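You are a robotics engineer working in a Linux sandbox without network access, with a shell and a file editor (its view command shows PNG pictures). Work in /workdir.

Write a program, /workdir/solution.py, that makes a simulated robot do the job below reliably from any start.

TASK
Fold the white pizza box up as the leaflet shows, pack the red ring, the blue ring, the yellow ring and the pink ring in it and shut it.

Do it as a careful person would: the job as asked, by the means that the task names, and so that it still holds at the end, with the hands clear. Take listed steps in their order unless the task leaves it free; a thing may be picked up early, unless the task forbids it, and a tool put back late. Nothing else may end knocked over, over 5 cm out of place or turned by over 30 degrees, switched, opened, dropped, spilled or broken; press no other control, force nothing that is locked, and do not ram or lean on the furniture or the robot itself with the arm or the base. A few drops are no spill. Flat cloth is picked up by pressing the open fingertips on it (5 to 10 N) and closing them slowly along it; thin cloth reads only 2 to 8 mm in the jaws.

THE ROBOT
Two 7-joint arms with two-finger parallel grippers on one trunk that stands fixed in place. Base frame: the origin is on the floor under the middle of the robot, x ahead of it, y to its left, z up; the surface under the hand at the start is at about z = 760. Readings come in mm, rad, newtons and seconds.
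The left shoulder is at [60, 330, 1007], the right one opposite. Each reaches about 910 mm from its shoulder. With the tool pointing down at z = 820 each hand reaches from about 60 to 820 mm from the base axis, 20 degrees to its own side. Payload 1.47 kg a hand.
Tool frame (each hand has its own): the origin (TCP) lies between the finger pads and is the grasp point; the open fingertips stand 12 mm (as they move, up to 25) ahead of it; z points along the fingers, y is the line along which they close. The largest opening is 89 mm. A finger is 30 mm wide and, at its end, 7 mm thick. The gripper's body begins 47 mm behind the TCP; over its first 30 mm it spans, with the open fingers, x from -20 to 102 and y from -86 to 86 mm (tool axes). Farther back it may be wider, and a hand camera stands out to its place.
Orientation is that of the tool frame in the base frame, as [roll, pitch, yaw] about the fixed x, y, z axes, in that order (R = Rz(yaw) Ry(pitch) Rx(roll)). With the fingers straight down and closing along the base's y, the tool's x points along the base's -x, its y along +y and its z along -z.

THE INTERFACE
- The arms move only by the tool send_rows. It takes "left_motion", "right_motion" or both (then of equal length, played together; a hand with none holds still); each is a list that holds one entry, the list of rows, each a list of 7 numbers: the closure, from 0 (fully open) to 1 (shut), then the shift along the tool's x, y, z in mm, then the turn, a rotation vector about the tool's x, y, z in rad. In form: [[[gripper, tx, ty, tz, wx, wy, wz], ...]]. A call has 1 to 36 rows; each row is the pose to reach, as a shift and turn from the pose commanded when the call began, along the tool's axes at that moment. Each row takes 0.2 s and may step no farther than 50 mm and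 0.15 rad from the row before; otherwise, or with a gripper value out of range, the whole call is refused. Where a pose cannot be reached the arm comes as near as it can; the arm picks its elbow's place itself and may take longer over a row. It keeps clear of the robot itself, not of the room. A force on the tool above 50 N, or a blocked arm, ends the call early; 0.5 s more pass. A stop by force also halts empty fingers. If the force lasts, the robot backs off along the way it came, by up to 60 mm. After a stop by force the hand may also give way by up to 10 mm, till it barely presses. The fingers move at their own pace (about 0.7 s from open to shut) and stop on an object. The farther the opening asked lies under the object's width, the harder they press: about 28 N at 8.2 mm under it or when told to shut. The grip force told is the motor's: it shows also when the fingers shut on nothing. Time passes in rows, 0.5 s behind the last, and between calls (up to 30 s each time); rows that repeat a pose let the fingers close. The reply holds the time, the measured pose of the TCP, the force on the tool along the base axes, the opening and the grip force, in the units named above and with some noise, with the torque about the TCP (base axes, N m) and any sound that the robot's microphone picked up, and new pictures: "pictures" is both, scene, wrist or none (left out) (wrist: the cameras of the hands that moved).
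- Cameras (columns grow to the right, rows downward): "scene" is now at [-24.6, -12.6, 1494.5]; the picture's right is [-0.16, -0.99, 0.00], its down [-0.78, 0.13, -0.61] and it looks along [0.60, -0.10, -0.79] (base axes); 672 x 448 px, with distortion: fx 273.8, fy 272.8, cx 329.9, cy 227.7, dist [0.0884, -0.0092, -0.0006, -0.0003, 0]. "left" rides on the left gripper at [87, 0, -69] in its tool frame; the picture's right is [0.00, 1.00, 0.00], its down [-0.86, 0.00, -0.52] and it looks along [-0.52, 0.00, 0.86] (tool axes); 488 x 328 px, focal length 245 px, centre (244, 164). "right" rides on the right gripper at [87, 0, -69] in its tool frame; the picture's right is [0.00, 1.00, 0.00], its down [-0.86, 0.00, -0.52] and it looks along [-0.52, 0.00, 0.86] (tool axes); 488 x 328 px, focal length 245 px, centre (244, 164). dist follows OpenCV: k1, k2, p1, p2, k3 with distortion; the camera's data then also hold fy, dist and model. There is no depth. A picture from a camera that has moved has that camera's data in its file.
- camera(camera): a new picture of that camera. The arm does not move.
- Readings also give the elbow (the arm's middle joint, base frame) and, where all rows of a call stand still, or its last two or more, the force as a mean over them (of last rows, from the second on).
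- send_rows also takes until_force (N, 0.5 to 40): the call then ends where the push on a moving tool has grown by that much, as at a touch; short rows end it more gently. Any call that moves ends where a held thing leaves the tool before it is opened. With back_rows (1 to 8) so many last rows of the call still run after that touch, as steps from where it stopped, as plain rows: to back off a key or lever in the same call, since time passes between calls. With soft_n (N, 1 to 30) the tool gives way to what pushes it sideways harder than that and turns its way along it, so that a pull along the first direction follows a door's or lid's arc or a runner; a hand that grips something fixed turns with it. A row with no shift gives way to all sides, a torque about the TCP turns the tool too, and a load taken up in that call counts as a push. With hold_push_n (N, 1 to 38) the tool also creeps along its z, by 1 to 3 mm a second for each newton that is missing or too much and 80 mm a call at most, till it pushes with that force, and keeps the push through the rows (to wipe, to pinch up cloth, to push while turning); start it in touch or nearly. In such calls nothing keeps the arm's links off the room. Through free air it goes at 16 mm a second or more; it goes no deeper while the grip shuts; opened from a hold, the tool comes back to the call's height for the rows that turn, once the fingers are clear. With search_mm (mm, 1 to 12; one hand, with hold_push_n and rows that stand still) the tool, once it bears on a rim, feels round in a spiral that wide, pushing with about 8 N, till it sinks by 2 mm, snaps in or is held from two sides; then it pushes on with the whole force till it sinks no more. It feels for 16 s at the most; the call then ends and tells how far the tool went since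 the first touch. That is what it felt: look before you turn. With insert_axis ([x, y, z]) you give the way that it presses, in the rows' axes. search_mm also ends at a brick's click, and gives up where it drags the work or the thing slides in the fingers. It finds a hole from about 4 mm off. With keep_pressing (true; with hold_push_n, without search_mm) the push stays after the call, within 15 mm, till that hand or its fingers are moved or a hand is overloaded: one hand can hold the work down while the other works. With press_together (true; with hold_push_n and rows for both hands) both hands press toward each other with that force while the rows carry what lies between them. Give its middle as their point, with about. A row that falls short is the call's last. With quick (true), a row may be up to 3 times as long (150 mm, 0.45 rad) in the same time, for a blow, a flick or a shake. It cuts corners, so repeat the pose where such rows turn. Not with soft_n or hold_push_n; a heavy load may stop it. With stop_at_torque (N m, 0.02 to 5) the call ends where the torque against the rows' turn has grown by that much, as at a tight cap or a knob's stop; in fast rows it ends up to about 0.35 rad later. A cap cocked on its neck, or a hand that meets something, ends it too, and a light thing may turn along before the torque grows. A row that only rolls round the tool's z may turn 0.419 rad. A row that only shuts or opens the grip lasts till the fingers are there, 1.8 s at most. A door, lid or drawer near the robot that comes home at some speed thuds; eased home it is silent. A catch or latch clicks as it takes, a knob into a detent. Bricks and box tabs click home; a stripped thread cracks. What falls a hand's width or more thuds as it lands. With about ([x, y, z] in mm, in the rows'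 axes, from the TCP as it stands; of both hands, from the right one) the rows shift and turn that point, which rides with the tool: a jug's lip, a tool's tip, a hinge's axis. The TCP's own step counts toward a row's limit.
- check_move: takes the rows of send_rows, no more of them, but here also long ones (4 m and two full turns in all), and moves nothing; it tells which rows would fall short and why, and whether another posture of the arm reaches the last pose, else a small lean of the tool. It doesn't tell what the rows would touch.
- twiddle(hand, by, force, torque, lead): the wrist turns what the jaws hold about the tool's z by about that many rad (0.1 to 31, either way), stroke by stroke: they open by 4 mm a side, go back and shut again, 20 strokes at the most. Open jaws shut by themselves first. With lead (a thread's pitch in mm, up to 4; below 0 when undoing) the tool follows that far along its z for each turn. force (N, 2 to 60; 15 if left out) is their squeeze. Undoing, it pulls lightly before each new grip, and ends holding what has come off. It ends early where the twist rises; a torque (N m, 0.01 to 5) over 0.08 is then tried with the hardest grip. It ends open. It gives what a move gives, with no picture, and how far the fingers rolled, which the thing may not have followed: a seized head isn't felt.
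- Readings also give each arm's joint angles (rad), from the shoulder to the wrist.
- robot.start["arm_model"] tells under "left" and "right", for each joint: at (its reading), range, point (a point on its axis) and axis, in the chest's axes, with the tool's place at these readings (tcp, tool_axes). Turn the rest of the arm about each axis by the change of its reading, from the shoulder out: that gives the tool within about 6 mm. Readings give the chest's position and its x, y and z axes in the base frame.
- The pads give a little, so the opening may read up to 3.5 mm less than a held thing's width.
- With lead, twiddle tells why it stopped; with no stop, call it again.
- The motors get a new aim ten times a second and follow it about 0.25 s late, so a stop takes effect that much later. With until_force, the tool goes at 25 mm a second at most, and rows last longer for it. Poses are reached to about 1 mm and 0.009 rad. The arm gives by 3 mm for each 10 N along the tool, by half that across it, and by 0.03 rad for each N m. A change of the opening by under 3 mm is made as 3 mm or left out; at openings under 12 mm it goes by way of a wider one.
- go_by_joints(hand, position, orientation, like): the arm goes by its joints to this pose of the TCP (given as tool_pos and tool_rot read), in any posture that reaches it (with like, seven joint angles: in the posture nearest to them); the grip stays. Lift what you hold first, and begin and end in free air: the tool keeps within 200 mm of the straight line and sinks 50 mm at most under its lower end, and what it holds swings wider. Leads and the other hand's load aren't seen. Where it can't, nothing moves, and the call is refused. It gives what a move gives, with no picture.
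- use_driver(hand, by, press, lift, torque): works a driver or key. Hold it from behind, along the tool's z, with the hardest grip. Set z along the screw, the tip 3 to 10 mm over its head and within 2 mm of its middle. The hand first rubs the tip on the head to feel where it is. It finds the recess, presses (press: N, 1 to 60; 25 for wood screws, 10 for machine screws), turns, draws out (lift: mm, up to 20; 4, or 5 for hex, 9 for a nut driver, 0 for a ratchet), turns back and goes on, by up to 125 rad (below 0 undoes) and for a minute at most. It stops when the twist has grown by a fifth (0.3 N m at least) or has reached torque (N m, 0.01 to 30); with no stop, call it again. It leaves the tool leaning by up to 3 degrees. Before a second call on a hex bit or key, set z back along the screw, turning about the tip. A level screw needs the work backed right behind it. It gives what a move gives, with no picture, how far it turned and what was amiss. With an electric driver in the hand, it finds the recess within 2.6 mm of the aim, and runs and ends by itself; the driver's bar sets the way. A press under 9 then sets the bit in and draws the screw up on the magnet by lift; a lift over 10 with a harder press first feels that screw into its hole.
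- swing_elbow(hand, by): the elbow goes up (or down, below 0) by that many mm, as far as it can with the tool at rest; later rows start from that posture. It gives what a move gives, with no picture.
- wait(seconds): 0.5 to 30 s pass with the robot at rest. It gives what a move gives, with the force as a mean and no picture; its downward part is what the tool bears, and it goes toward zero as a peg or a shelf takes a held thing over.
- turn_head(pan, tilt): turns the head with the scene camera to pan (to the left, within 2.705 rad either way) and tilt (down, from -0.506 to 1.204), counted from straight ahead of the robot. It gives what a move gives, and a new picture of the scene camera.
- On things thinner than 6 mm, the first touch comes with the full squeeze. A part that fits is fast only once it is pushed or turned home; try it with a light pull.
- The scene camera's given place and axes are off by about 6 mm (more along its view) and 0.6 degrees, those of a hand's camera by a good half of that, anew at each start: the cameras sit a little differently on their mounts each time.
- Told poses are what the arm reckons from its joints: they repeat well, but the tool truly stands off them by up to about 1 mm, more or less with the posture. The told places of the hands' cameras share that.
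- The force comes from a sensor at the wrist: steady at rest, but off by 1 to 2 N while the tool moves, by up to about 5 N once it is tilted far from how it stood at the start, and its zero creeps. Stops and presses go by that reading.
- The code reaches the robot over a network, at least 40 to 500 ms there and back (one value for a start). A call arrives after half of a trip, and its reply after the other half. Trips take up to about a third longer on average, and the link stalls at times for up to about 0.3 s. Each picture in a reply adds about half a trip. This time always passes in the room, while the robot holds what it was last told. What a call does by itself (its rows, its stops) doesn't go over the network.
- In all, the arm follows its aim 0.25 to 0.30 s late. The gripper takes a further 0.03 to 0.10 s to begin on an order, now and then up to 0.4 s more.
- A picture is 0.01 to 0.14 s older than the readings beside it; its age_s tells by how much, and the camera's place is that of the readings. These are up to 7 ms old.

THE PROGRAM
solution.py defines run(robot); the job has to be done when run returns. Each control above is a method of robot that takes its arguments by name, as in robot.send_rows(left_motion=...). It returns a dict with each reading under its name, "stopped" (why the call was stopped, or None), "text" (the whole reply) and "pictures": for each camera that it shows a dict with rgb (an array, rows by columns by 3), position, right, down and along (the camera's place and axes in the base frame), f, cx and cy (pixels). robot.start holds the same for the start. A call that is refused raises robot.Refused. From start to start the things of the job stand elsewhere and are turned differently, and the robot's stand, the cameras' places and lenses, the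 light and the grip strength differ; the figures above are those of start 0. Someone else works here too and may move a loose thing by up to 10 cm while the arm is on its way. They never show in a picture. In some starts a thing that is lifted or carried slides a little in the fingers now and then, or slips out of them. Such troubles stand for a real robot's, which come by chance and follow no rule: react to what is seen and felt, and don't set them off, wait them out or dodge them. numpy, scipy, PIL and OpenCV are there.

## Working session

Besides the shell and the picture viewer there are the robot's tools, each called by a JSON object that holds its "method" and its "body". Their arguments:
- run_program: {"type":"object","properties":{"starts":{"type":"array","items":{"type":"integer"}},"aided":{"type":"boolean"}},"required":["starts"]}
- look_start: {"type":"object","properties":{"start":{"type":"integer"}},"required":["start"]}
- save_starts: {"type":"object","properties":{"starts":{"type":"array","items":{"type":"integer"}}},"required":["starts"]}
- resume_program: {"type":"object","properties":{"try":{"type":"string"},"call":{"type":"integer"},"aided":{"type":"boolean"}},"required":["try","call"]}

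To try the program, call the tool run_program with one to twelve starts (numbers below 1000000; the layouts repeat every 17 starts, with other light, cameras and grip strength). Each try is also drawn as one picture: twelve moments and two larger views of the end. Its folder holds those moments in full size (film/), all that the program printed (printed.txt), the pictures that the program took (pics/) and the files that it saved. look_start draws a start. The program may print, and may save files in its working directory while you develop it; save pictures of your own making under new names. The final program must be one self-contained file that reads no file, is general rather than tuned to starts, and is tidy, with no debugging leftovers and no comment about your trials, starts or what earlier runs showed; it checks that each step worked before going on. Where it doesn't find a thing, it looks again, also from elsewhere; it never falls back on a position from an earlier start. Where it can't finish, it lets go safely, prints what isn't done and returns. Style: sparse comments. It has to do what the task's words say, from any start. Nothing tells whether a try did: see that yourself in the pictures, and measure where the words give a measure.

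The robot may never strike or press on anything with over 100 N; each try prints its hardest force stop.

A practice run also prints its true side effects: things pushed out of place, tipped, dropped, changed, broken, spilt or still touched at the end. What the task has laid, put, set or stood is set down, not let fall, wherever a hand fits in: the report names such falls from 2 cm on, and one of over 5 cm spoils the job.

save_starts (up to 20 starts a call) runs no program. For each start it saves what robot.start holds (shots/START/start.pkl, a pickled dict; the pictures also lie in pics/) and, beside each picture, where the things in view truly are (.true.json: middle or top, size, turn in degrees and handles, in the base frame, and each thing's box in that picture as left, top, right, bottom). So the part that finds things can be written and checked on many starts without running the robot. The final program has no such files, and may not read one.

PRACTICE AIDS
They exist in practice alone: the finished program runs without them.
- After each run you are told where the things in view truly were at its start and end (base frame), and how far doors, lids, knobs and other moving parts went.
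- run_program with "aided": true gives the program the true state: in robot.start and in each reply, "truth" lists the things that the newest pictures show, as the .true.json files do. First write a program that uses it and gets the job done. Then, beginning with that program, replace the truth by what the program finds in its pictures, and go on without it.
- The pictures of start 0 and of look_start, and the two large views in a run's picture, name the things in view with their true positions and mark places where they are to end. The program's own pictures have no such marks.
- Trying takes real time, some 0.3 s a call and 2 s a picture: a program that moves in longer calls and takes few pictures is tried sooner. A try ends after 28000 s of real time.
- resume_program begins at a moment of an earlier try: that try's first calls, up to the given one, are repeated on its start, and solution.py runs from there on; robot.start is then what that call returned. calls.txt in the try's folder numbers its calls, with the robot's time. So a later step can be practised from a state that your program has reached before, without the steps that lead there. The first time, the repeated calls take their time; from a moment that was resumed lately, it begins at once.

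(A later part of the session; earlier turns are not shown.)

{"method": "run_program", "body": {"starts": [100,101,102,103,104,105,106,107,108,109,110,111]}}

```text
start 100: the program ran to its end; ended at 572 s after 263 calls; force stops 0; side effects: none; picture: runs/048_start100/film.png
truly, at the start (base frame, mm): white pizza box middle [540.0, 106.0, 761.0], turned 0.0 degrees; red ring middle [533.0, -147.0, 780.0], turned -109.0 degrees; white pizza box inside top [540.0, 108.0, 763.0], turned 0.0 degrees; blue ring middle [506.0, -228.0, 780.0], turned -109.0 degrees; yellow ring middle [614.0, -174.0, 780.0], turned -109.0 degrees; pink ring middle [587.0, -255.0, 780.0], turned -109.0 degrees; white pizza box left side middle [439.0, 106.0, 761.0], turned to 0.0 degrees (shut 90.0, open 0.0); white pizza box back wall middle [540.0, 207.0, 761.0], turned to -0.0 degrees (shut 90.0, open 0.0); white pizza box front wall middle [540.0, 5.0, 761.0], turned to -0.0 degrees (shut 90.0, open 0.0); white pizza box left back ear middle [440.0, 206.0, 761.0], turned to 0.0 degrees (shut 90.0, open 0.0); white pizza box left front ear middle [439.0, 4.0, 761.0], turned to -0.0 degrees (shut 90.0, open 0.0); white pizza box wall top middle [540.0, -22.0, 761.0], turned to -0.0 degrees (shut 90.0, open 0.0); white pizza box right side middle [641.0, 106.0, 761.0], turned to 0.0 degrees (shut 90.0, open 0.0); white pizza box inner wall middle [540.0, -49.0, 761.0], turned to -0.0 degrees (shut 90.0, open 0.0); white pizza box right back ear middle [641.0, 206.0, 761.0], turned to 0.0 degrees (shut 90.0, open 0.0); white pizza box right front ear middle [641.0, 4.0, 761.0], turned to -0.0 degrees (shut 90.0, open 0.0)
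truly, at the end (base frame, mm): white pizza box middle [515.0, 104.0, 761.0], turned 0.0 degrees; white pizza box inside top [515.0, 106.0, 763.0], turned 0.0 degrees; white pizza box lid middle [515.0, 112.0, 806.0], turned to 95.1 degrees (shut 90.0, open 0.0); white pizza box left lid wing middle [443.0, 110.0, 788.0], turned to 90.2 degrees (shut 90.0, open 0.0); white pizza box left side middle [439.0, 105.0, 786.0], turned to 89.7 degrees (shut 90.0, open 0.0); white pizza box wall top middle [515.0, 31.0, 810.0], turned to 90.3 degrees (shut 90.0, open 0.0); white pizza box left back ear middle [466.0, 178.0, 786.0], turned to 89.5 degrees (shut 90.0, open 0.0); white pizza box inner wall middle [515.0, 35.0, 786.0], turned to 88.9 degrees (shut 90.0, open 0.0); white pizza box lid flap middle [515.0, 39.0, 783.0], turned to 84.5 degrees (shut 90.0, open 0.0); white pizza box front wall middle [515.0, 28.0, 786.0], turned to 89.4 degrees (shut 90.0, open 0.0); white pizza box back wall middle [516.0, 182.0, 786.0], turned to 87.5 degrees (shut 90.0, open 0.0); white pizza box right lid wing middle [587.0, 109.0, 788.0], turned to 92.2 degrees (shut 90.0, open 0.0); white pizza box right back ear middle [565.0, 178.0, 786.0], turned to 89.5 degrees (shut 90.0, open 0.0); white pizza box right side middle [592.0, 104.0, 786.0], turned to 89.7 degrees (shut 90.0, open 0.0); mixing cup middle [782.0, 458.0, 795.0], turned -90.0 degrees; paint cup middle [770.0, 550.0, 790.0], turned -90.0 degrees
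truly, parts that move: white pizza box left side turns from 90 (shut) to 0 (open) degrees: 0 at the start, 0 to 146 on the way, 89.7 at the end; white pizza box back wall turns from 90 (shut) to 0 (open) degrees: -0 at the start, -0.2 to 90.5 on the way, 87.5 at the end; white pizza box front wall turns from 90 (shut) to 0 (open) degrees: -0 at the start, -0 to 90.7 on the way, 89.4 at the end; white pizza box left back ear turns from 90 (shut) to 0 (open) degrees: 0 at the start, -27.6 to 148.4 on the way, 89.5 at the end; white pizza box left front ear turns from 90 (shut) to 0 (open) degrees: -0 at the start, -27.6 to 148.2 on the way, 89.6 at the end; white pizza box wall top turns from 90 (shut) to 0 (open) degrees: -0 at the start, -0 to 97.5 on the way, 90.3 at the end; white pizza box right side turns from 90 (shut) to 0 (open) degrees: 0 at the start, -0.1 to 141.4 on the way, 89.7 at the end; white pizza box inner wall turns from 90 (shut) to 0 (open) degrees: -0 at the start, -0 to 107.8 on the way, 88.9 at the end

start 101: the program ran to its end; ended at 628 s after 279 calls; force stops 0; side effects: none; picture: runs/048_start101/film.png
truly, at the start (base frame, mm): white pizza box middle [540.0, 106.0, 761.0], turned 0.0 degrees; red ring middle [553.0, -198.0, 780.0], turned 153.0 degrees; white pizza box inside top [540.0, 108.0, 763.0], turned 0.0 degrees; blue ring middle [477.0, -160.0, 780.0], turned 153.0 degrees; yellow ring middle [514.0, -274.0, 780.0], turned 153.0 degrees; pink ring middle [439.0, -236.0, 780.0], turned 153.0 degrees; napkin ring board middle [496.0, -217.0, 766.0], turned 153.0 degrees; drying box plug middle [770.0, -498.0, 920.0], turned -180.0 degrees; white pizza box front wall middle [540.0, 6.0,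 761.0], turned to -0.0 degrees (shut 90.0, open 0.0); white pizza box left side middle [439.0, 106.0, 761.0], turned to 0.0 degrees (shut 90.0, open 0.0); white pizza box wall top middle [540.0, -22.0, 761.0], turned to -0.0 degrees (shut 90.0, open 0.0); white pizza box right side middle [641.0, 106.0, 761.0], turned to 0.0 degrees (shut 90.0, open 0.0); white pizza box left front ear middle [439.0, 4.0, 761.0], turned to -0.0 degrees (shut 90.0, open 0.0); white pizza box inner wall middle [540.0, -49.0, 761.0], turned to -0.0 degrees (shut 90.0, open 0.0); white pizza box back wall middle [540.0, 207.0, 761.0], turned to -0.0 degrees (shut 90.0, open 0.0); white pizza box right front ear middle [641.0, 4.0, 761.0], turned to -0.0 degrees (shut 90.0, open 0.0)
truly, at the end (base frame, mm): white pizza box middle [515.0, 104.0, 761.0], turned 0.0 degrees; white pizza box inside top [515.0, 106.0, 763.0], turned 0.0 degrees; white pizza box lid middle [515.0, 111.0, 806.0], turned to 94.9 degrees (shut 90.0, open 0.0); white pizza box left lid wing middle [443.0, 109.0, 788.0], turned to 90.9 degrees (shut 90.0, open 0.0); white pizza box left side middle [438.0, 105.0, 786.0], turned to 89.7 degrees (shut 90.0, open 0.0); white pizza box wall top middle [514.0, 31.0, 810.0], turned to 90.2 degrees (shut 90.0, open 0.0); white pizza box left back ear middle [465.0, 178.0, 786.0], turned to 89.5 degrees (shut 90.0, open 0.0); white pizza box inner wall middle [514.0, 35.0, 786.0], turned to 88.9 degrees (shut 90.0, open 0.0); white pizza box lid flap middle [515.0, 39.0, 784.0], turned to 84.7 degrees (shut 90.0, open 0.0); white pizza box front wall middle [514.0, 27.0, 786.0], turned to 89.4 degrees (shut 90.0, open 0.0); white pizza box back wall middle [515.0,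 182.0, 786.0], turned to 87.5 degrees (shut 90.0, open 0.0); white pizza box right lid wing middle [586.0, 109.0, 788.0], turned to 93.5 degrees (shut 90.0, open 0.0); white pizza box right back ear middle [565.0, 178.0, 786.0], turned to 89.5 degrees (shut 90.0, open 0.0); white pizza box right side middle [591.0, 104.0, 786.0], turned to 89.7 degrees (shut 90.0, open 0.0); mixing cup middle [782.0, 458.0, 795.0], turned -90.0 degrees; paint cup middle [770.0, 550.0, 790.0], turned -90.0 degrees
truly, parts that move: white pizza box front wall turns from 90 (shut) to 0 (open) degrees: -0 at the start, -0 to 90.6 on the way, 89.4 at the end; white pizza box left side turns from 90 (shut) to 0 (open) degrees: 0 at the start, 0 to 146.5 on the way, 89.7 at the end; white pizza box wall top turns from 90 (shut) to 0 (open) degrees: -0 at the start, -0 to 98.3 on the way, 90.2 at the end; white pizza box right side turns from 90 (shut) to 0 (open) degrees: 0 at the start, 0 to 141.6 on the way, 89.7 at the end; white pizza box left front ear turns from 90 (shut) to 0 (open) degrees: -0 at the start, -27.9 to 149.4 on the way, 89.6 at the end; white pizza box inner wall turns from 90 (shut) to 0 (open) degrees: -0 at the start, -0 to 107.4 on the way, 88.9 at the end; white pizza box back wall turns from 90 (shut) to 0 (open) degrees: -0 at the start, -0.2 to 90.5 on the way, 87.5 at the end; white pizza box right front ear turns from 90 (shut) to 0 (open) degrees: -0 at the start, -14.8 to 151.5 on the way, 89.6 at the end

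start 102: the program ran to its end; ended at 867 s after 427 calls; force stops 0; side effects: none; picture: runs/048_start102/film.png
truly, at the start (base frame, mm): white pizza box middle [594.0, 87.0, 761.0], turned 2.0 degrees; red ring middle [462.0, -287.0, 780.0], turned 28.0 degrees; white pizza box inside top [594.0, 88.0, 763.0], turned 2.0 degrees; blue ring middle [537.0, -248.0, 780.0], turned 28.0 degrees; yellow ring middle [423.0, -212.0, 780.0], turned 28.0 degrees; pink ring middle [498.0, -173.0, 780.0], turned 28.0 degrees; white pizza box left side middle [493.0, 83.0, 761.0], turned to 0.0 degrees (shut 90.0, open 0.0); white pizza box left back ear middle [489.0, 183.0, 761.0], turned to 0.0 degrees (shut 90.0, open 0.0); white pizza box left front ear middle [497.0, -20.0, 761.0], turned to -0.0 degrees (shut 90.0, open 0.0); white pizza box back wall middle [590.0, 187.0, 761.0], turned to -0.0 degrees (shut 90.0, open 0.0); white pizza box left lid wing middle [496.0, 282.0, 761.0], turned to 0.0 degrees (shut 90.0, open 0.0); white pizza box front wall middle [598.0, -14.0, 761.0], turned to -0.0 degrees (shut 90.0, open 0.0); white pizza box wall top middle [599.0, -41.0, 761.0], turned to -0.0 degrees (shut 90.0, open 0.0); white pizza box lid middle [586.0, 283.0, 761.0], turned to -0.0 degrees (shut 90.0, open 0.0); white pizza box inner wall middle [600.0, -68.0, 761.0], turned to -0.0 degrees (shut 90.0, open 0.0); white pizza box right side middle [694.0, 91.0, 761.0], turned to 0.0 degrees (shut 90.0, open 0.0)
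truly, at the end (base frame, mm): white pizza box middle [522.0, 80.0, 761.0], turned 3.0 degrees; white pizza box inside top [522.0, 82.0, 763.0], turned 3.0 degrees; white pizza box lid middle [522.0, 87.0, 806.0], turned to 95.1 degrees (shut 90.0, open 0.0); white pizza box left lid wing middle [450.0, 82.0, 788.0], turned to 89.2 degrees (shut 90.0, open 0.0); white pizza box left side middle [445.0, 77.0, 786.0], turned to 89.7 degrees (shut 90.0, open 0.0); white pizza box wall top middle [526.0, 7.0, 809.0], turned to 91.2 degrees (shut 90.0, open 0.0); white pizza box left back ear middle [469.0, 151.0, 786.0], turned to 89.4 degrees (shut 90.0, open 0.0); white pizza box inner wall middle [525.0, 11.0, 786.0], turned to 87.9 degrees (shut 90.0, open 0.0); white pizza box lid flap middle [525.0, 15.0, 783.0], turned to 84.5 degrees (shut 90.0, open 0.0); white pizza box front wall middle [526.0, 4.0, 786.0], turned to 89.4 degrees (shut 90.0, open 0.0); white pizza box back wall middle [518.0, 158.0, 786.0], turned to 87.5 degrees (shut 90.0, open 0.0); white pizza box right lid wing middle [593.0, 89.0, 788.0], turned to 93.3 degrees (shut 90.0, open 0.0); white pizza box right back ear middle [568.0, 156.0, 786.0], turned to 89.4 degrees (shut 90.0, open 0.0); white pizza box right side middle [598.0, 84.0, 786.0], turned to 89.7 degrees (shut 90.0, open 0.0); napkin ring board middle [480.0, -230.0, 766.0], turned 28.0 degrees; mixing cup middle [832.0, 458.0, 795.0], turned -90.0 degrees
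truly, parts that move: white pizza box left side turns from 90 (shut) to 0 (open) degrees: 0 at the start, 0 to 144.5 on the way, 89.7 at the end; white pizza box left back ear turns from 90 (shut) to 0 (open) degrees: 0 at the start, -23.4 to 150.4 on the way, 89.4 at the end; white pizza box left front ear turns from 90 (shut) to 0 (open) degrees: -0 at the start, -23.4 to 148 on the way, 89.6 at the end; white pizza box back wall turns from 90 (shut) to 0 (open) degrees: -0 at the start, -0.2 to 90.5 on the way, 87.5 at the end; white pizza box left lid wing turns from 90 (shut) to 0 (open) degrees: 0 at the start, 0 to 150.9 on the way, 89.2 at the end; white pizza box front wall turns from 90 (shut) to 0 (open) degrees: -0 at the start, -0 to 91 on the way, 89.4 at the end; white pizza box wall top turns from 90 (shut) to 0 (open) degrees: -0 at the start, -0 to 97.9 on the way, 91.2 at the end; white pizza box lid turns from 90 (shut) to 0 (open) degrees: -0 at the start, -0.9 to 95.1 on the way, 95.1 at the end

start 103: the program ran to its end; ended at 573 s after 268 calls; force stops 0; side effects: none; picture: runs/048_start103/film.png
truly, at the start (base frame, mm): white pizza box middle [599.0, 0.0, 761.0], turned 3.0 degrees; red ring middle [683.0, -318.0, 780.0], turned 140.0 degrees; white pizza box inside top [599.0, 2.0, 763.0], turned 3.0 degrees; blue ring middle [618.0, -263.0, 780.0], turned 140.0 degrees; yellow ring middle [628.0, -383.0, 780.0], turned 140.0 degrees; pink ring middle [563.0, -328.0, 780.0], turned 140.0 degrees; white pizza box left back ear middle [493.0, 95.0, 761.0], turned to 0.0 degrees (shut 90.0, open 0.0); white pizza box left side middle [498.0, -5.0, 761.0], turned to 0.0 degrees (shut 90.0, open 0.0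); napkin ring board middle [623.0, -323.0, 766.0], turned 140.0 degrees; white pizza box left lid wing middle [498.0, 194.0, 761.0], turned to 0.0 degrees (shut 90.0, open 0.0); white pizza box back wall middle [593.0, 101.0, 761.0], turned to -0.0 degrees (shut 90.0, open 0.0); white pizza box left front ear middle [504.0, -107.0, 761.0], turned to -0.0 degrees (shut 90.0, open 0.0); white pizza box inner wall middle [607.0, -155.0, 761.0], turned to -0.0 degrees (shut 90.0, open 0.0); white pizza box lid middle [589.0, 196.0, 761.0], turned to -0.0 degrees (shut 90.0, open 0.0); white pizza box wall top middle [605.0, -128.0, 761.0], turned to -0.0 degrees (shut 90.0, open 0.0); white pizza box front wall middle [604.0, -101.0, 761.0], turned to -0.0 degrees (shut 90.0, open 0.0)
truly, at the end (base frame, mm): white pizza box middle [527.0, -5.0, 761.0], turned 3.0 degrees; white pizza box inside top [527.0, -3.0, 763.0], turned 3.0 degrees; white pizza box lid middle [527.0, 2.0, 806.0], turned to 95.1 degrees (shut 90.0, open 0.0); white pizza box left lid wing middle [455.0, -3.0, 788.0], turned to 89.5 degrees (shut 90.0, open 0.0); white pizza box left side middle [450.0, -8.0, 786.0], turned to 89.7 degrees (shut 90.0, open 0.0); white pizza box wall top middle [530.0, -78.0, 810.0], turned to 90.4 degrees (shut 90.0, open 0.0); white pizza box left back ear middle [474.0, 66.0, 786.0], turned to 89.5 degrees (shut 90.0, open 0.0); white pizza box inner wall middle [530.0, -75.0, 786.0], turned to 88.8 degrees (shut 90.0, open 0.0); white pizza box lid flap middle [530.0, -70.0, 783.0], turned to 84.5 degrees (shut 90.0, open 0.0); white pizza box front wall middle [531.0, -82.0, 786.0], turned to 89.4 degrees (shut 90.0, open 0.0); white pizza box back wall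 middle [523.0, 73.0, 786.0], turned to 87.5 degrees (shut 90.0, open 0.0); white pizza box right lid wing middle [598.0, 3.0, 788.0], turned to 92.5 degrees (shut 90.0, open 0.0); white pizza box right back ear middle [573.0, 71.0, 786.0], turned to 89.5 degrees (shut 90.0, open 0.0); white pizza box right side middle [604.0, -1.0, 786.0], turned to 89.7 degrees (shut 90.0, open 0.0); mixing cup middle [832.0, 358.0, 795.0], turned -90.0 degrees; napkin ring board middle [623.0, -323.0, 766.0], turned 140.0 degrees
truly, parts that move: white pizza box left back ear turns from 90 (shut) to 0 (open) degrees: 0 at the start, -25 to 149 on the way, 89.5 at the end; white pizza box left side turns from 90 (shut) to 0 (open) degrees: 0 at the start, 0 to 145.1 on the way, 89.7 at the end; white pizza box left lid wing turns from 90 (shut) to 0 (open) degrees: 0 at the start, 0 to 151.6 on the way, 89.5 at the end; white pizza box back wall turns from 90 (shut) to 0 (open) degrees: -0 at the start, -0.2 to 90.5 on the way, 87.5 at the end; white pizza box left front ear turns from 90 (shut) to 0 (open) degrees: -0 at the start, -25 to 148.2 on the way, 89.6 at the end; white pizza box inner wall turns from 90 (shut) to 0 (open) degrees: -0 at the start, -0 to 108.3 on the way, 88.8 at the end; white pizza box lid turns from 90 (shut) to 0 (open) degrees: -0 at the start, -1.2 to 95.1 on the way, 95.1 at the end; white pizza box wall top turns from 90 (shut) to 0 (open) degrees: -0 at the start, -0 to 98.2 on the way, 90.4 at the end

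start 104: the program ran to its end; ended at 264 s after 114 calls; force stops 0; side effects: none; picture: runs/048_start104/film.png
truly, at the start (base frame, mm): white pizza box middle [496.0, 101.0, 761.0], turned -4.0 degrees; red ring middle [596.0, -243.0, 780.0], turned 81.0 degrees; white pizza box inside top [496.0, 103.0, 763.0], turned -4.0 degrees; blue ring middle [610.0, -159.0, 780.0], turned 81.0 degrees; yellow ring middle [512.0, -229.0, 780.0], turned 81.0 degrees; pink ring middle [526.0, -145.0, 780.0], turned 81.0 degrees; white pizza box left side middle [395.0, 108.0, 761.0], turned to 0.0 degrees (shut 90.0, open 0.0); white pizza box left back ear middle [402.0, 208.0, 761.0], turned to 0.0 degrees (shut 90.0, open 0.0); white pizza box back wall middle [502.0, 202.0, 761.0], turned to -0.0 degrees (shut 90.0, open 0.0); napkin ring board middle [561.0, -194.0, 766.0], turned 81.0 degrees; white pizza box left lid wing middle [419.0, 306.0, 761.0], turned to 0.0 degrees (shut 90.0, open 0.0); white pizza box left front ear middle [389.0, 5.0, 761.0], turned to -0.0 degrees (shut 90.0, open 0.0); white pizza box front wall middle [489.0, 0.0, 761.0], turned to -0.0 degrees (shut 90.0, open 0.0); white pizza box lid middle [509.0, 297.0, 761.0], turned to -0.0 degrees (shut 90.0, open 0.0); white pizza box right side middle [596.0, 94.0, 761.0], turned to 0.0 degrees (shut 90.0, open 0.0); white pizza box right back ear middle [602.0, 194.0, 761.0], turned to 0.0 degrees (shut 90.0, open 0.0)
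truly, at the end (base frame, mm): white pizza box middle [495.0, 101.0, 762.0], turned -4.0 degrees; red ring middle [596.0, -243.0, 780.0], turned 81.0 degrees; white pizza box inside top [495.0, 103.0, 763.0], turned -4.0 degrees; blue ring middle [610.0, -159.0, 780.0], turned 81.0 degrees; yellow ring middle [512.0, -229.0, 780.0], turned 81.0 degrees; pink ring middle [526.0, -145.0, 780.0], turned 81.0 degrees; white pizza box right back ear middle [553.0, 173.0, 789.0], turned to 85.9 degrees (shut 90.0, open 0.0); white pizza box wall top middle [487.0, -27.0, 762.0], turned to -0.0 degrees (shut 90.0, open 0.0); white pizza box right front ear middle [541.0, 24.0, 790.0], turned to 88.0 degrees (shut 90.0, open 0.0); white pizza box left front ear middle [441.0, 29.0, 788.0], turned to 85.4 degrees (shut 90.0, open 0.0); white pizza box front wall middle [488.0, 1.0, 762.0], turned to -0.0 degrees (shut 90.0, open 0.0); white pizza box inner wall middle [485.0, -53.0, 761.0], turned to 0.0 degrees (shut 90.0, open 0.0); white pizza box left back ear middle [448.0, 180.0, 787.0], turned to 85.1 degrees (shut 90.0, open 0.0); white pizza box back wall middle [501.0, 202.0, 762.0], turned to 0.2 degrees (shut 90.0, open 0.0); white pizza box right side middle [575.0, 96.0, 785.0], turned to 81.6 degrees (shut 90.0, open 0.0); white pizza box left side middle [417.0, 106.0, 786.0], turned to 85.5 degrees (shut 90.0, open 0.0)
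truly, parts that move: white pizza box left side turns from 90 (shut) to 0 (open) degrees: 0 at the start, 0 to 146.1 on the way, 85.5 at the end; white pizza box left back ear turns from 90 (shut) to 0 (open) degrees: 0 at the start, -27.8 to 147.7 on the way, 85.1 at the end; white pizza box back wall turns from 90 (shut) to 0 (open) degrees: -0 at the start, -0 to 0.2 on the way, 0.2 at the end; white pizza box left lid wing turns from 90 (shut) to 0 (open) degrees: 0 at the start, 0 to 0 on the way, 0 at the end; white pizza box left front ear turns from 90 (shut) to 0 (open) degrees: -0 at the start, -27.8 to 149.1 on the way, 85.4 at the end; white pizza box front wall turns from 90 (shut) to 0 (open) degrees: -0 at the start, -0 to 0.1 on the way, -0 at the end; white pizza box lid turns from 90 (shut) to 0 (open) degrees: -0 at the start, -0.1 to -0 on the way, -0.1 at the end; white pizza box right side turns from 90 (shut) to 0 (open) degrees: 0 at the start, 0 to 141.7 on the way, 81.6 at the end
Gave up: a flap would not lift. Not done: lock the front wall, fold the wings and the tuck, raise the lid, pack the rings, shut the lid.

start 105: the program ran to its end; ended at 639 s after 259 calls; force stops 0; side effects: none; picture: runs/048_start105/film.png
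truly, at the start (base frame, mm): white pizza box middle [540.0, 56.0, 761.0], turned 0.0 degrees; red ring middle [496.0, -268.0, 780.0], turned 134.0 degrees; white pizza box inside top [540.0, 58.0, 763.0], turned 0.0 degrees; blue ring middle [438.0, -206.0, 780.0], turned 134.0 degrees; yellow ring middle [434.0, -327.0, 780.0], turned 134.0 degrees; pink ring middle [376.0, -265.0, 780.0], turned 134.0 degrees; napkin ring board middle [436.0, -266.0, 766.0], turned 134.0 degrees; white pizza box left side middle [439.0, 56.0, 761.0], turned to 0.0 degrees (shut 90.0, open 0.0); white pizza box left front ear middle [439.0, -46.0, 761.0], turned to -0.0 degrees (shut 90.0, open 0.0); white pizza box front wall middle [540.0, -44.0, 761.0], turned to -0.0 degrees (shut 90.0, open 0.0); white pizza box wall top middle [540.0, -72.0, 761.0], turned to -0.0 degrees (shut 90.0, open 0.0); white pizza box left back ear middle [440.0, 157.0, 761.0], turned to 0.0 degrees (shut 90.0, open 0.0); white pizza box inner wall middle [540.0, -99.0, 761.0], turned to -0.0 degrees (shut 90.0, open 0.0); white pizza box back wall middle [540.0, 157.0, 761.0], turned to -0.0 degrees (shut 90.0, open 0.0); white pizza box right side middle [641.0, 56.0, 761.0], turned to 0.0 degrees (shut 90.0, open 0.0); white pizza box right front ear middle [641.0, -46.0, 761.0], turned to -0.0 degrees (shut 90.0, open 0.0)
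truly, at the end (base frame, mm): white pizza box middle [513.0, 57.0, 761.0], turned -1.0 degrees; white pizza box inside top [513.0, 59.0, 763.0], turned -1.0 degrees; white pizza box lid middle [513.0, 64.0, 807.0], turned to 94.6 degrees (shut 90.0, open 0.0); white pizza box left lid wing middle [441.0, 64.0, 788.0], turned to 90.4 degrees (shut 90.0, open 0.0); white pizza box left side middle [436.0, 59.0, 786.0], turned to 89.6 degrees (shut 90.0, open 0.0); white pizza box wall top middle [511.0, -16.0, 810.0], turned to 82.6 degrees (shut 90.0, open 0.0); white pizza box left back ear middle [465.0, 132.0, 786.0], turned to 89.6 degrees (shut 90.0, open 0.0); white pizza box inner wall middle [511.0, -12.0, 787.0], turned to 96.5 degrees (shut 90.0, open 0.0); white pizza box lid flap middle [511.0, -8.0, 785.0], turned to 85.1 degrees (shut 90.0, open 0.0); white pizza box front wall middle [511.0, -19.0, 786.0], turned to 89.5 degrees (shut 90.0, open 0.0); white pizza box back wall middle [515.0, 135.0, 786.0], turned to 87.5 degrees (shut 90.0, open 0.0); white pizza box right lid wing middle [584.0, 60.0, 788.0], turned to 92.5 degrees (shut 90.0, open 0.0); white pizza box right back ear middle [564.0, 130.0, 786.0], turned to 89.6 degrees (shut 90.0, open 0.0); white pizza box right side middle [590.0, 56.0, 786.0], turned to 89.6 degrees (shut 90.0, open 0.0); mixing cup middle [782.0, 408.0, 795.0], turned -90.0 degrees; paint cup middle [770.0, 500.0, 790.0], turned -90.0 degrees
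truly, parts that move: white pizza box left side turns from 90 (shut) to 0 (open) degrees: 0 at the start, 0 to 146.5 on the way, 89.6 at the end; white pizza box left front ear turns from 90 (shut) to 0 (open) degrees: -0 at the start, -27.9 to 151.1 on the way, 89.6 at the end; white pizza box front wall turns from 90 (shut) to 0 (open) degrees: -0 at the start, -0 to 90.6 on the way, 89.5 at the end; white pizza box wall top turns from 90 (shut) to 0 (open) degrees: -0 at the start, -0 to 98.3 on the way, 82.6 at the end; white pizza box left back ear turns from 90 (shut) to 0 (open) degrees: 0 at the start, -27.9 to 149.6 on the way, 89.6 at the end; white pizza box inner wall turns from 90 (shut) to 0 (open) degrees: -0 at the start, -0 to 103.8 on the way, 96.5 at the end; white pizza box back wall turns from 90 (shut) to 0 (open) degrees: -0 at the start, -0.2 to 90.5 on the way, 87.5 at the end; white pizza box right side turns from 90 (shut) to 0 (open) degrees: 0 at the start, -0.1 to 141.6 on the way, 89.6 at the end

start 106: the program ran to its end; ended at 607 s after 263 calls; force stops 0; side effects: none; picture: runs/048_start106/film.png
truly, at the start (base frame, mm): white pizza box middle [544.0, 25.0, 761.0], turned -3.0 degrees; red ring middle [469.0, -345.0, 780.0], turned 29.0 degrees; white pizza box inside top [544.0, 26.0, 763.0], turned -3.0 degrees; blue ring middle [543.0, -303.0, 780.0], turned 29.0 degrees; yellow ring middle [427.0, -271.0, 780.0], turned 29.0 degrees; pink ring middle [501.0, -229.0, 780.0], turned 29.0 degrees; white pizza box left side middle [444.0, 29.0, 761.0], turned to 0.0 degrees (shut 90.0, open 0.0); white pizza box left back ear middle [448.0, 129.0, 761.0], turned to 0.0 degrees (shut 90.0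, open 0.0); white pizza box back wall middle [549.0, 125.0, 761.0], turned to -0.0 degrees (shut 90.0, open 0.0); white pizza box left front ear middle [439.0, -73.0, 761.0], turned to -0.0 degrees (shut 90.0, open 0.0); white pizza box left lid wing middle [463.0, 228.0, 761.0], turned to 0.0 degrees (shut 90.0, open 0.0); white pizza box front wall middle [540.0, -76.0, 761.0], turned to -0.0 degrees (shut 90.0, open 0.0); white pizza box lid middle [553.0, 221.0, 761.0], turned to -0.0 degrees (shut 90.0, open 0.0); white pizza box wall top middle [538.0, -103.0, 761.0], turned to 0.0 degrees (shut 90.0, open 0.0); white pizza box right side middle [645.0, 20.0, 761.0], turned to 0.0 degrees (shut 90.0, open 0.0); white pizza box right back ear middle [649.0, 120.0, 761.0], turned to 0.0 degrees (shut 90.0, open 0.0)
truly, at the end (base frame, mm): white pizza box middle [515.0, 15.0, 761.0], turned -3.0 degrees; white pizza box inside top [515.0, 17.0, 763.0], turned -3.0 degrees; white pizza box lid middle [515.0, 22.0, 807.0], turned to 94.7 degrees (shut 90.0, open 0.0); white pizza box left lid wing middle [443.0, 23.0, 788.0], turned to 90.3 degrees (shut 90.0, open 0.0); white pizza box left side middle [438.0, 19.0, 786.0], turned to 89.6 degrees (shut 90.0, open 0.0); white pizza box wall top middle [511.0, -58.0, 810.0], turned to 84.7 degrees (shut 90.0, open 0.0); white pizza box left back ear middle [468.0, 91.0, 786.0], turned to 89.6 degrees (shut 90.0, open 0.0); white pizza box inner wall middle [512.0, -55.0, 786.0], turned to 94.4 degrees (shut 90.0, open 0.0); white pizza box lid flap middle [512.0, -50.0, 785.0], turned to 85.0 degrees (shut 90.0, open 0.0); white pizza box front wall middle [511.0, -62.0, 786.0], turned to 89.4 degrees (shut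 90.0, open 0.0); white pizza box back wall middle [518.0, 93.0, 786.0], turned to 87.5 degrees (shut 90.0, open 0.0); white pizza box right lid wing middle [586.0, 17.0, 788.0], turned to 93.3 degrees (shut 90.0, open 0.0); white pizza box right back ear middle [568.0, 86.0, 786.0], turned to 89.6 degrees (shut 90.0, open 0.0); white pizza box right side middle [591.0, 12.0, 786.0], turned to 89.6 degrees (shut 90.0, open 0.0); napkin ring board middle [485.0, -287.0, 766.0], turned 29.0 degrees; mixing cup middle [782.0, 458.0, 795.0], turned -90.0 degrees
truly, parts that move: white pizza box left side turns from 90 (shut) to 0 (open) degrees: 0 at the start, 0 to 146.5 on the way, 89.6 at the end; white pizza box left back ear turns from 90 (shut) to 0 (open) degrees: 0 at the start, -27.9 to 148 on the way, 89.6 at the end; white pizza box back wall turns from 90 (shut) to 0 (open) degrees: -0 at the start, -0.2 to 90.5 on the way, 87.5 at the end; white pizza box left front ear turns from 90 (shut) to 0 (open) degrees: -0 at the start, -27.9 to 149.5 on the way, 89.6 at the end; white pizza box left lid wing turns from 90 (shut) to 0 (open) degrees: 0 at the start, 0 to 153.6 on the way, 90.3 at the end; white pizza box front wall turns from 90 (shut) to 0 (open) degrees: -0 at the start, -0 to 90.7 on the way, 89.4 at the end; white pizza box lid turns from 90 (shut) to 0 (open) degrees: -0 at the start, -0.7 to 94.7 on the way, 94.7 at the end; white pizza box wall top turns from 90 (shut) to 0 (open) degrees: 0 at the start, 0 to 98.9 on the way, 84.7 at the end

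start 107: the program ran to its end; ended at 667 s after 277 calls; force stops 0; side effects: none; picture: runs/048_start107/film.png
truly, at the start (base frame, mm): white pizza box middle [495.0, 84.0, 761.0], turned -1.0 degrees; red ring middle [514.0, -273.0, 780.0], turned -1.0 degrees; white pizza box inside top [495.0, 86.0, 763.0], turned -1.0 degrees; blue ring middle [599.0, -275.0, 780.0], turned -1.0 degrees; yellow ring middle [516.0, -188.0, 780.0], turned -1.0 degrees; pink ring middle [601.0, -190.0, 780.0], turned -1.0 degrees; white pizza box left side middle [395.0, 86.0, 761.0], turned to 0.0 degrees (shut 90.0, open 0.0); white pizza box back wall middle [497.0, 185.0, 761.0], turned to -0.0 degrees (shut 90.0, open 0.0); white pizza box left back ear middle [397.0, 186.0, 761.0], turned to 0.0 degrees (shut 90.0, open 0.0); white pizza box front wall middle [494.0, -17.0, 761.0], turned to -0.0 degrees (shut 90.0, open 0.0); white pizza box left front ear middle [393.0, -17.0, 761.0], turned to -0.0 degrees (shut 90.0, open 0.0); napkin ring board middle [558.0, -232.0, 766.0], turned -1.0 degrees; white pizza box right side middle [596.0, 82.0, 761.0], turned to 0.0 degrees (shut 90.0, open 0.0); white pizza box right back ear middle [598.0, 182.0, 761.0], turned to 0.0 degrees (shut 90.0, open 0.0); white pizza box wall top middle [493.0, -44.0, 761.0], turned to -0.0 degrees (shut 90.0, open 0.0); white pizza box lid middle [499.0, 280.0, 761.0], turned to -0.0 degrees (shut 90.0, open 0.0)
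truly, at the end (base frame, mm): white pizza box middle [498.0, 83.0, 761.0], turned 0.0 degrees; white pizza box inside top [498.0, 85.0, 763.0], turned 0.0 degrees; white pizza box lid middle [498.0, 90.0, 806.0], turned to 95.1 degrees (shut 90.0, open 0.0); white pizza box left lid wing middle [425.0, 88.0, 788.0], turned to 88.6 degrees (shut 90.0, open 0.0); white pizza box left side middle [421.0, 83.0, 786.0], turned to 89.7 degrees (shut 90.0, open 0.0); white pizza box wall top middle [498.0, 9.0, 810.0], turned to 90.0 degrees (shut 90.0, open 0.0); white pizza box left back ear middle [448.0, 157.0, 786.0], turned to 89.5 degrees (shut 90.0, open 0.0); white pizza box inner wall middle [498.0, 13.0, 786.0], turned to 89.1 degrees (shut 90.0, open 0.0); white pizza box lid flap middle [498.0, 18.0, 783.0], turned to 84.5 degrees (shut 90.0, open 0.0); white pizza box front wall middle [498.0, 6.0, 786.0], turned to 89.4 degrees (shut 90.0, open 0.0); white pizza box back wall middle [498.0, 161.0, 786.0], turned to 87.5 degrees (shut 90.0, open 0.0); white pizza box right lid wing middle [569.0, 88.0, 788.0], turned to 92.2 degrees (shut 90.0, open 0.0); white pizza box right back ear middle [548.0, 156.0, 786.0], turned to 89.5 degrees (shut 90.0, open 0.0); white pizza box right side middle [574.0, 83.0, 786.0], turned to 89.7 degrees (shut 90.0, open 0.0); mixing cup middle [732.0, 458.0, 795.0], turned -90.0 degrees; paint cup middle [720.0, 550.0, 790.0], turned -90.0 degrees
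truly, parts that move: white pizza box left side turns from 90 (shut) to 0 (open) degrees: 0 at the start, 0 to 144.8 on the way, 89.7 at the end; white pizza box back wall turns from 90 (shut) to 0 (open) degrees: -0 at the start, -0.3 to 90.5 on the way, 87.5 at the end; white pizza box left back ear turns from 90 (shut) to 0 (open) degrees: 0 at the start, -24 to 152 on the way, 89.5 at the end; white pizza box front wall turns from 90 (shut) to 0 (open) degrees: -0 at the start, -0 to 91.6 on the way, 89.4 at the end; white pizza box left front ear turns from 90 (shut) to 0 (open) degrees: -0 at the start, -24 to 151.2 on the way, 89.6 at the end; white pizza box right side turns from 90 (shut) to 0 (open) degrees: 0 at the start, 0 to 142.8 on the way, 89.7 at the end; white pizza box right back ear turns from 90 (shut) to 0 (open) degrees: 0 at the start, -18.6 to 149.8 on the way, 89.5 at the end; white pizza box wall top turns from 90 (shut) to 0 (open) degrees: -0 at the start, -0 to 98.5 on the way, 90 at the end
Trying the pink ring again: the arm was stopped: stopped in row 7 (right hand): the held thing left the tool; the commanded pose is now the measured one.

start 108: the program ran to its end; ended at 566 s after 261 calls; force stops 0; side effects: none; picture: runs/048_start108/film.png
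truly, at the start (base frame, mm): white pizza box middle [590.0, 106.0, 761.0], turned 0.0 degrees; red ring middle [531.0, -185.0, 780.0], turned -150.0 degrees; white pizza box inside top [590.0, 108.0, 763.0], turned 0.0 degrees; blue ring middle [458.0, -228.0, 780.0], turned -150.0 degrees; yellow ring middle [574.0, -258.0, 780.0], turned -150.0 degrees; pink ring middle [500.0, -301.0, 780.0], turned -150.0 degrees; white pizza box left front ear middle [489.0, 4.0, 761.0], turned to -0.0 degrees (shut 90.0, open 0.0); white pizza box left side middle [489.0, 106.0, 761.0], turned to 0.0 degrees (shut 90.0, open 0.0); napkin ring board middle [516.0, -243.0, 766.0], turned -150.0 degrees; white pizza box left back ear middle [490.0, 206.0, 761.0], turned to 0.0 degrees (shut 90.0, open 0.0); white pizza box front wall middle [590.0, 5.0, 761.0], turned to -0.0 degrees (shut 90.0, open 0.0); white pizza box wall top middle [590.0, -22.0, 761.0], turned to -0.0 degrees (shut 90.0, open 0.0); white pizza box inner wall middle [590.0, -49.0, 761.0], turned to -0.0 degrees (shut 90.0, open 0.0); white pizza box back wall middle [590.0, 207.0, 761.0], turned to -0.0 degrees (shut 90.0, open 0.0); white pizza box left lid wing middle [500.0, 305.0, 761.0], turned to 0.0 degrees (shut 90.0, open 0.0); white pizza box right front ear middle [691.0, 4.0, 761.0], turned to -0.0 degrees (shut 90.0, open 0.0)
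truly, at the end (base frame, mm): white pizza box middle [519.0, 106.0, 761.0], turned 0.0 degrees; white pizza box inside top [519.0, 107.0, 763.0], turned 0.0 degrees; white pizza box lid middle [519.0, 113.0, 806.0], turned to 94.9 degrees (shut 90.0, open 0.0); white pizza box left lid wing middle [447.0, 111.0, 788.0], turned to 89.5 degrees (shut 90.0, open 0.0); white pizza box left side middle [442.0, 106.0, 786.0], turned to 89.6 degrees (shut 90.0, open 0.0); white pizza box wall top middle [518.0, 32.0, 810.0], turned to 90.0 degrees (shut 90.0, open 0.0); white pizza box left back ear middle [470.0, 179.0, 786.0], turned to 89.5 degrees (shut 90.0, open 0.0); white pizza box inner wall middle [518.0, 36.0, 786.0], turned to 89.2 degrees (shut 90.0, open 0.0); white pizza box lid flap middle [519.0, 40.0, 784.0], turned to 84.7 degrees (shut 90.0, open 0.0); white pizza box front wall middle [518.0, 29.0, 786.0], turned to 89.4 degrees (shut 90.0, open 0.0); white pizza box back wall middle [520.0, 183.0, 786.0], turned to 87.5 degrees (shut 90.0, open 0.0); white pizza box right lid wing middle [590.0, 110.0, 788.0], turned to 93.7 degrees (shut 90.0, open 0.0); white pizza box right back ear middle [569.0, 179.0, 786.0], turned to 89.5 degrees (shut 90.0, open 0.0); white pizza box right side middle [596.0, 105.0, 786.0], turned to 89.6 degrees (shut 90.0, open 0.0); mixing cup middle [832.0, 458.0, 795.0], turned -90.0 degrees; paint cup middle [820.0, 550.0, 790.0], turned -90.0 degrees
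truly, parts that move: white pizza box left front ear turns from 90 (shut) to 0 (open) degrees: -0 at the start, -27.8 to 151.2 on the way, 89.6 at the end; white pizza box left side turns from 90 (shut) to 0 (open) degrees: 0 at the start, 0 to 146.1 on the way, 89.6 at the end; white pizza box left back ear turns from 90 (shut) to 0 (open) degrees: 0 at the start, -27.8 to 151.3 on the way, 89.5 at the end; white pizza box front wall turns from 90 (shut) to 0 (open) degrees: -0 at the start, -0 to 90.7 on the way, 89.4 at the end; white pizza box wall top turns from 90 (shut) to 0 (open) degrees: -0 at the start, -0 to 98.2 on the way, 90 at the end; white pizza box inner wall turns from 90 (shut) to 0 (open) degrees: -0 at the start, -0 to 106.9 on the way, 89.2 at the end; white pizza box back wall turns from 90 (shut) to 0 (open) degrees: -0 at the start, -0.2 to 90.5 on the way, 87.5 at the end; white pizza box left lid wing turns from 90 (shut) to 0 (open) degrees: 0 at the start, 0 to 151.1 on the way, 89.5 at the end

start 109: the program ran to its end; ended at 643 s after 291 calls; force stops 0; side effects: none; picture: runs/048_start109/film.png
truly, at the start (base frame, mm): white pizza box middle [498.0, 96.0, 761.0], turned -5.0 degrees; red ring middle [368.0, -177.0, 780.0], turned -110.0 degrees; white pizza box inside top [499.0, 97.0, 763.0], turned -5.0 degrees; blue ring middle [338.0, -257.0, 780.0], turned -110.0 degrees; yellow ring middle [448.0, -206.0, 780.0], turned -110.0 degrees; pink ring middle [418.0, -286.0, 780.0], turned -110.0 degrees; white pizza box front wall middle [489.0, -5.0, 761.0], turned to -0.0 degrees (shut 90.0, open 0.0); white pizza box wall top middle [487.0, -32.0, 761.0], turned to -0.0 degrees (shut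 90.0, open 0.0); white pizza box left front ear middle [389.0, 3.0, 761.0], turned to -0.0 degrees (shut 90.0, open 0.0); white pizza box left side middle [398.0, 105.0, 761.0], turned to 0.0 degrees (shut 90.0, open 0.0); white pizza box inner wall middle [484.0, -59.0, 761.0], turned to -0.0 degrees (shut 90.0, open 0.0); white pizza box right front ear middle [589.0, -16.0, 761.0], turned to -0.0 degrees (shut 90.0, open 0.0); white pizza box right side middle [599.0, 86.0, 761.0], turned to 0.0 degrees (shut 90.0, open 0.0); white pizza box back wall middle [508.0, 196.0, 761.0], turned to -0.0 degrees (shut 90.0, open 0.0); white pizza box left back ear middle [408.0, 204.0, 761.0], turned to 0.0 degrees (shut 90.0, open 0.0); napkin ring board middle [393.0, -232.0, 766.0], turned -110.0 degrees
truly, at the end (base frame, mm): white pizza box middle [498.0, 93.0, 761.0], turned -7.0 degrees; white pizza box inside top [499.0, 94.0, 763.0], turned -7.0 degrees; white pizza box lid middle [499.0, 100.0, 807.0], turned to 94.8 degrees (shut 90.0, open 0.0); white pizza box left lid wing middle [427.0, 107.0, 788.0], turned to 89.3 degrees (shut 90.0, open 0.0); white pizza box left side middle [422.0, 102.0, 786.0], turned to 89.6 degrees (shut 90.0, open 0.0); white pizza box wall top middle [489.0, 20.0, 810.0], turned to 88.0 degrees (shut 90.0, open 0.0); white pizza box left back ear middle [458.0, 172.0, 786.0], turned to 89.5 degrees (shut 90.0, open 0.0); white pizza box inner wall middle [490.0, 24.0, 786.0], turned to 91.1 degrees (shut 90.0, open 0.0); white pizza box lid flap middle [490.0, 28.0, 784.0], turned to 84.8 degrees (shut 90.0, open 0.0); white pizza box front wall middle [489.0, 17.0, 786.0], turned to 89.4 degrees (shut 90.0, open 0.0); white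 pizza box back wall middle [508.0, 170.0, 786.0], turned to 87.5 degrees (shut 90.0, open 0.0); white pizza box right lid wing middle [570.0, 89.0, 788.0], turned to 91.3 degrees (shut 90.0, open 0.0); white pizza box right back ear middle [557.0, 159.0, 786.0], turned to 89.5 degrees (shut 90.0, open 0.0); white pizza box right side middle [574.0, 83.0, 786.0], turned to 89.6 degrees (shut 90.0, open 0.0); mixing cup middle [732.0, 458.0, 795.0], turned -90.0 degrees; paint cup middle [720.0, 550.0, 790.0], turned -90.0 degrees
truly, parts that move: white pizza box front wall turns from 90 (shut) to 0 (open) degrees: -0 at the start, -0 to 91.5 on the way, 89.4 at the end; white pizza box wall top turns from 90 (shut) to 0 (open) degrees: -0 at the start, -0 to 99 on the way, 88 at the end; white pizza box left front ear turns from 90 (shut) to 0 (open) degrees: -0 at the start, -25.2 to 151.3 on the way, 89.6 at the end; white pizza box left side turns from 90 (shut) to 0 (open) degrees: 0 at the start, 0 to 145.2 on the way, 89.6 at the end; white pizza box inner wall turns from 90 (shut) to 0 (open) degrees: -0 at the start, -0 to 105.9 on the way, 91.1 at the end; white pizza box right front ear turns from 90 (shut) to 0 (open) degrees: -0 at the start, -12 to 153 on the way, 89.6 at the end; white pizza box right side turns from 90 (shut) to 0 (open) degrees: 0 at the start, 0 to 140.3 on the way, 89.6 at the end; white pizza box back wall turns from 90 (shut) to 0 (open) degrees: -0 at the start, -0.2 to 90.5 on the way, 87.5 at the end

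start 110: the program ran to its end; ended at 609 s after 281 calls; force stops 0; side effects: none; picture: runs/048_start110/film.png
truly, at the start (base frame, mm): white pizza box middle [598.0, 98.0, 761.0], turned 2.0 degrees; red ring middle [435.0, -207.0, 780.0], turned -87.0 degrees; white pizza box inside top [598.0, 100.0, 763.0], turned 2.0 degrees; blue ring middle [440.0, -292.0, 780.0], turned -87.0 degrees; yellow ring middle [520.0, -202.0, 780.0], turned -87.0 degrees; pink ring middle [524.0, -287.0, 780.0], turned -87.0 degrees; napkin ring board middle [480.0, -247.0, 766.0], turned -87.0 degrees; white pizza box inner wall middle [604.0, -57.0, 761.0], turned to -0.0 degrees (shut 90.0, open 0.0); white pizza box left side middle [498.0, 94.0, 761.0], turned to 0.0 degrees (shut 90.0, open 0.0); white pizza box left back ear middle [494.0, 195.0, 761.0], turned to 0.0 degrees (shut 90.0, open 0.0); white pizza box wall top middle [603.0, -30.0, 761.0], turned to -0.0 degrees (shut 90.0, open 0.0); white pizza box left front ear middle [501.0, -8.0, 761.0], turned to -0.0 degrees (shut 90.0, open 0.0); white pizza box front wall middle [602.0, -3.0, 761.0], turned to -0.0 degrees (shut 90.0, open 0.0); white pizza box left lid wing middle [501.0, 294.0, 761.0], turned to 0.0 degrees (shut 90.0, open 0.0); white pizza box back wall middle [595.0, 199.0, 761.0], turned to -0.0 degrees (shut 90.0, open 0.0); drying box knob middle [894.0, -304.0, 840.0], turned to -35.0 degrees (shut -35.0, open 35.0)
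truly, at the end (base frame, mm): white pizza box middle [526.0, 93.0, 761.0], turned 2.0 degrees; white pizza box inside top [526.0, 95.0, 763.0], turned 2.0 degrees; white pizza box lid middle [526.0, 100.0, 807.0], turned to 94.5 degrees (shut 90.0, open 0.0); white pizza box left lid wing middle [454.0, 95.0, 788.0], turned to 89.3 degrees (shut 90.0, open 0.0); white pizza box left side middle [449.0, 90.0, 786.0], turned to 89.6 degrees (shut 90.0, open 0.0); white pizza box wall top middle [529.0, 20.0, 810.0], turned to 86.1 degrees (shut 90.0, open 0.0); white pizza box left back ear middle [474.0, 165.0, 786.0], turned to 89.4 degrees (shut 90.0, open 0.0); white pizza box inner wall middle [528.0, 23.0, 786.0], turned to 93.1 degrees (shut 90.0, open 0.0); white pizza box lid flap middle [528.0, 28.0, 784.0], turned to 85.3 degrees (shut 90.0, open 0.0); white pizza box front wall middle [529.0, 16.0, 786.0], turned to 89.4 degrees (shut 90.0, open 0.0); white pizza box back wall middle [523.0, 171.0, 786.0], turned to 87.8 degrees (shut 90.0, open 0.0); white pizza box right lid wing middle [597.0, 100.0, 788.0], turned to 93.7 degrees (shut 90.0, open 0.0); white pizza box right back ear middle [573.0, 168.0, 786.0], turned to 89.4 degrees (shut 90.0, open 0.0); white pizza box right side middle [603.0, 96.0, 786.0], turned to 89.6 degrees (shut 90.0, open 0.0); mixing cup middle [832.0, 458.0, 795.0], turned -90.0 degrees; napkin ring board middle [480.0, -247.0, 766.0], turned -87.0 degrees
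truly, parts that move: white pizza box inner wall turns from 90 (shut) to 0 (open) degrees: -0 at the start, -0 to 106.3 on the way, 93.1 at the end; white pizza box left side turns from 90 (shut) to 0 (open) degrees: 0 at the start, 0 to 144.4 on the way, 89.6 at the end; white pizza box left back ear turns from 90 (shut) to 0 (open) degrees: 0 at the start, -23 to 151 on the way, 89.4 at the end; white pizza box wall top turns from 90 (shut) to 0 (open) degrees: -0 at the start, -0 to 98 on the way, 86.1 at the end; white pizza box left front ear turns from 90 (shut) to 0 (open) degrees: -0 at the start, -23.1 to 150.8 on the way, 89.6 at the end; white pizza box front wall turns from 90 (shut) to 0 (open) degrees: -0 at the start, -0 to 90.8 on the way, 89.4 at the end; white pizza box left lid wing turns from 90 (shut) to 0 (open) degrees: 0 at the start, 0 to 150.6 on the way, 89.3 at the end; white pizza box back wall turns from 90 (shut) to 0 (open) degrees: -0 at the start, -0.2 to 90.5 on the way, 87.8 at the end
Trying the blue ring again: the arm was stopped: stopped in row 11 (right hand): the held thing left the tool; the commanded pose is now the measured one.

start 111: the program ran to its end; ended at 585 s after 268 calls; force stops 0; side effects: none; picture: runs/048_start111/film.png
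truly, at the start (base frame, mm): white pizza box middle [598.0, 102.0, 761.0], turned -3.0 degrees; red ring middle [706.0, -229.0, 780.0], turned 133.0 degrees; white pizza box inside top [598.0, 104.0, 763.0], turned -3.0 degrees; blue ring middle [649.0, -167.0, 780.0], turned 133.0 degrees; yellow ring middle [644.0, -287.0, 780.0], turned 133.0 degrees; pink ring middle [586.0, -225.0, 780.0], turned 133.0 degrees; white pizza box left side middle [498.0, 107.0, 761.0], turned to 0.0 degrees (shut 90.0, open 0.0); white pizza box left back ear middle [503.0, 207.0, 761.0], turned to 0.0 degrees (shut 90.0, open 0.0); white pizza box left front ear middle [492.0, 5.0, 761.0], turned to -0.0 degrees (shut 90.0, open 0.0); white pizza box back wall middle [603.0, 203.0, 761.0], turned to -0.0 degrees (shut 90.0, open 0.0); white pizza box front wall middle [593.0, 1.0, 761.0], turned to -0.0 degrees (shut 90.0, open 0.0); white pizza box wall top middle [591.0, -26.0, 761.0], turned to -0.0 degrees (shut 90.0, open 0.0); white pizza box left lid wing middle [518.0, 306.0, 761.0], turned to 0.0 degrees (shut 90.0, open 0.0); white pizza box inner wall middle [590.0, -53.0, 761.0], turned to -0.0 degrees (shut 90.0, open 0.0); white pizza box lid middle [608.0, 298.0, 761.0], turned to -0.0 degrees (shut 90.0, open 0.0); white pizza box right side middle [699.0, 97.0, 761.0], turned to 0.0 degrees (shut 90.0, open 0.0)
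truly, at the end (base frame, mm): white pizza box middle [527.0, 99.0, 761.0], turned 0.0 degrees; white pizza box inside top [527.0, 101.0, 763.0], turned 0.0 degrees; white pizza box lid middle [527.0, 107.0, 806.0], turned to 95.0 degrees (shut 90.0, open 0.0); white pizza box left lid wing middle [454.0, 105.0, 788.0], turned to 88.2 degrees (shut 90.0, open 0.0); white pizza box left side middle [450.0, 100.0, 786.0], turned to 89.7 degrees (shut 90.0, open 0.0); white pizza box wall top middle [526.0, 26.0, 809.0], turned to 90.7 degrees (shut 90.0, open 0.0); white pizza box left back ear middle [478.0, 173.0, 786.0], turned to 89.5 degrees (shut 90.0, open 0.0); white pizza box inner wall middle [526.0, 30.0, 786.0], turned to 88.5 degrees (shut 90.0, open 0.0); white pizza box lid flap middle [526.0, 34.0, 784.0], turned to 84.7 degrees (shut 90.0, open 0.0); white pizza box front wall middle [526.0, 23.0, 786.0], turned to 89.4 degrees (shut 90.0, open 0.0); white pizza box back wall middle [527.0, 177.0, 786.0], turned to 87.5 degrees (shut 90.0, open 0.0); white pizza box right lid wing middle [598.0, 104.0, 788.0], turned to 92.5 degrees (shut 90.0, open 0.0); white pizza box right back ear middle [577.0, 173.0, 786.0], turned to 89.5 degrees (shut 90.0, open 0.0); white pizza box right side middle [603.0, 99.0, 786.0], turned to 89.7 degrees (shut 90.0, open 0.0); mixing cup middle [832.0, 458.0, 795.0], turned -90.0 degrees; paint cup middle [820.0, 550.0, 790.0], turned -90.0 degrees
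truly, parts that move: white pizza box left side turns from 90 (shut) to 0 (open) degrees: 0 at the start, 0 to 144.3 on the way, 89.7 at the end; white pizza box left back ear turns from 90 (shut) to 0 (open) degrees: 0 at the start, -22.8 to 151.2 on the way, 89.5 at the end; white pizza box left front ear turns from 90 (shut) to 0 (open) degrees: -0 at the start, -22.8 to 149.2 on the way, 89.6 at the end; white pizza box back wall turns from 90 (shut) to 0 (open) degrees: -0 at the start, -0.2 to 90.5 on the way, 87.5 at the end; white pizza box front wall turns from 90 (shut) to 0 (open) degrees: -0 at the start, -0 to 90.9 on the way, 89.4 at the end; white pizza box wall top turns from 90 (shut) to 0 (open) degrees: -0 at the start, -0 to 98.1 on the way, 90.7 at the end; white pizza box left lid wing turns from 90 (shut) to 0 (open) degrees: 0 at the start, 0 to 149.4 on the way, 88.2 at the end; white pizza box inner wall turns from 90 (shut) to 0 (open) degrees: -0 at the start, -0 to 106.7 on the way, 88.5 at the end
```

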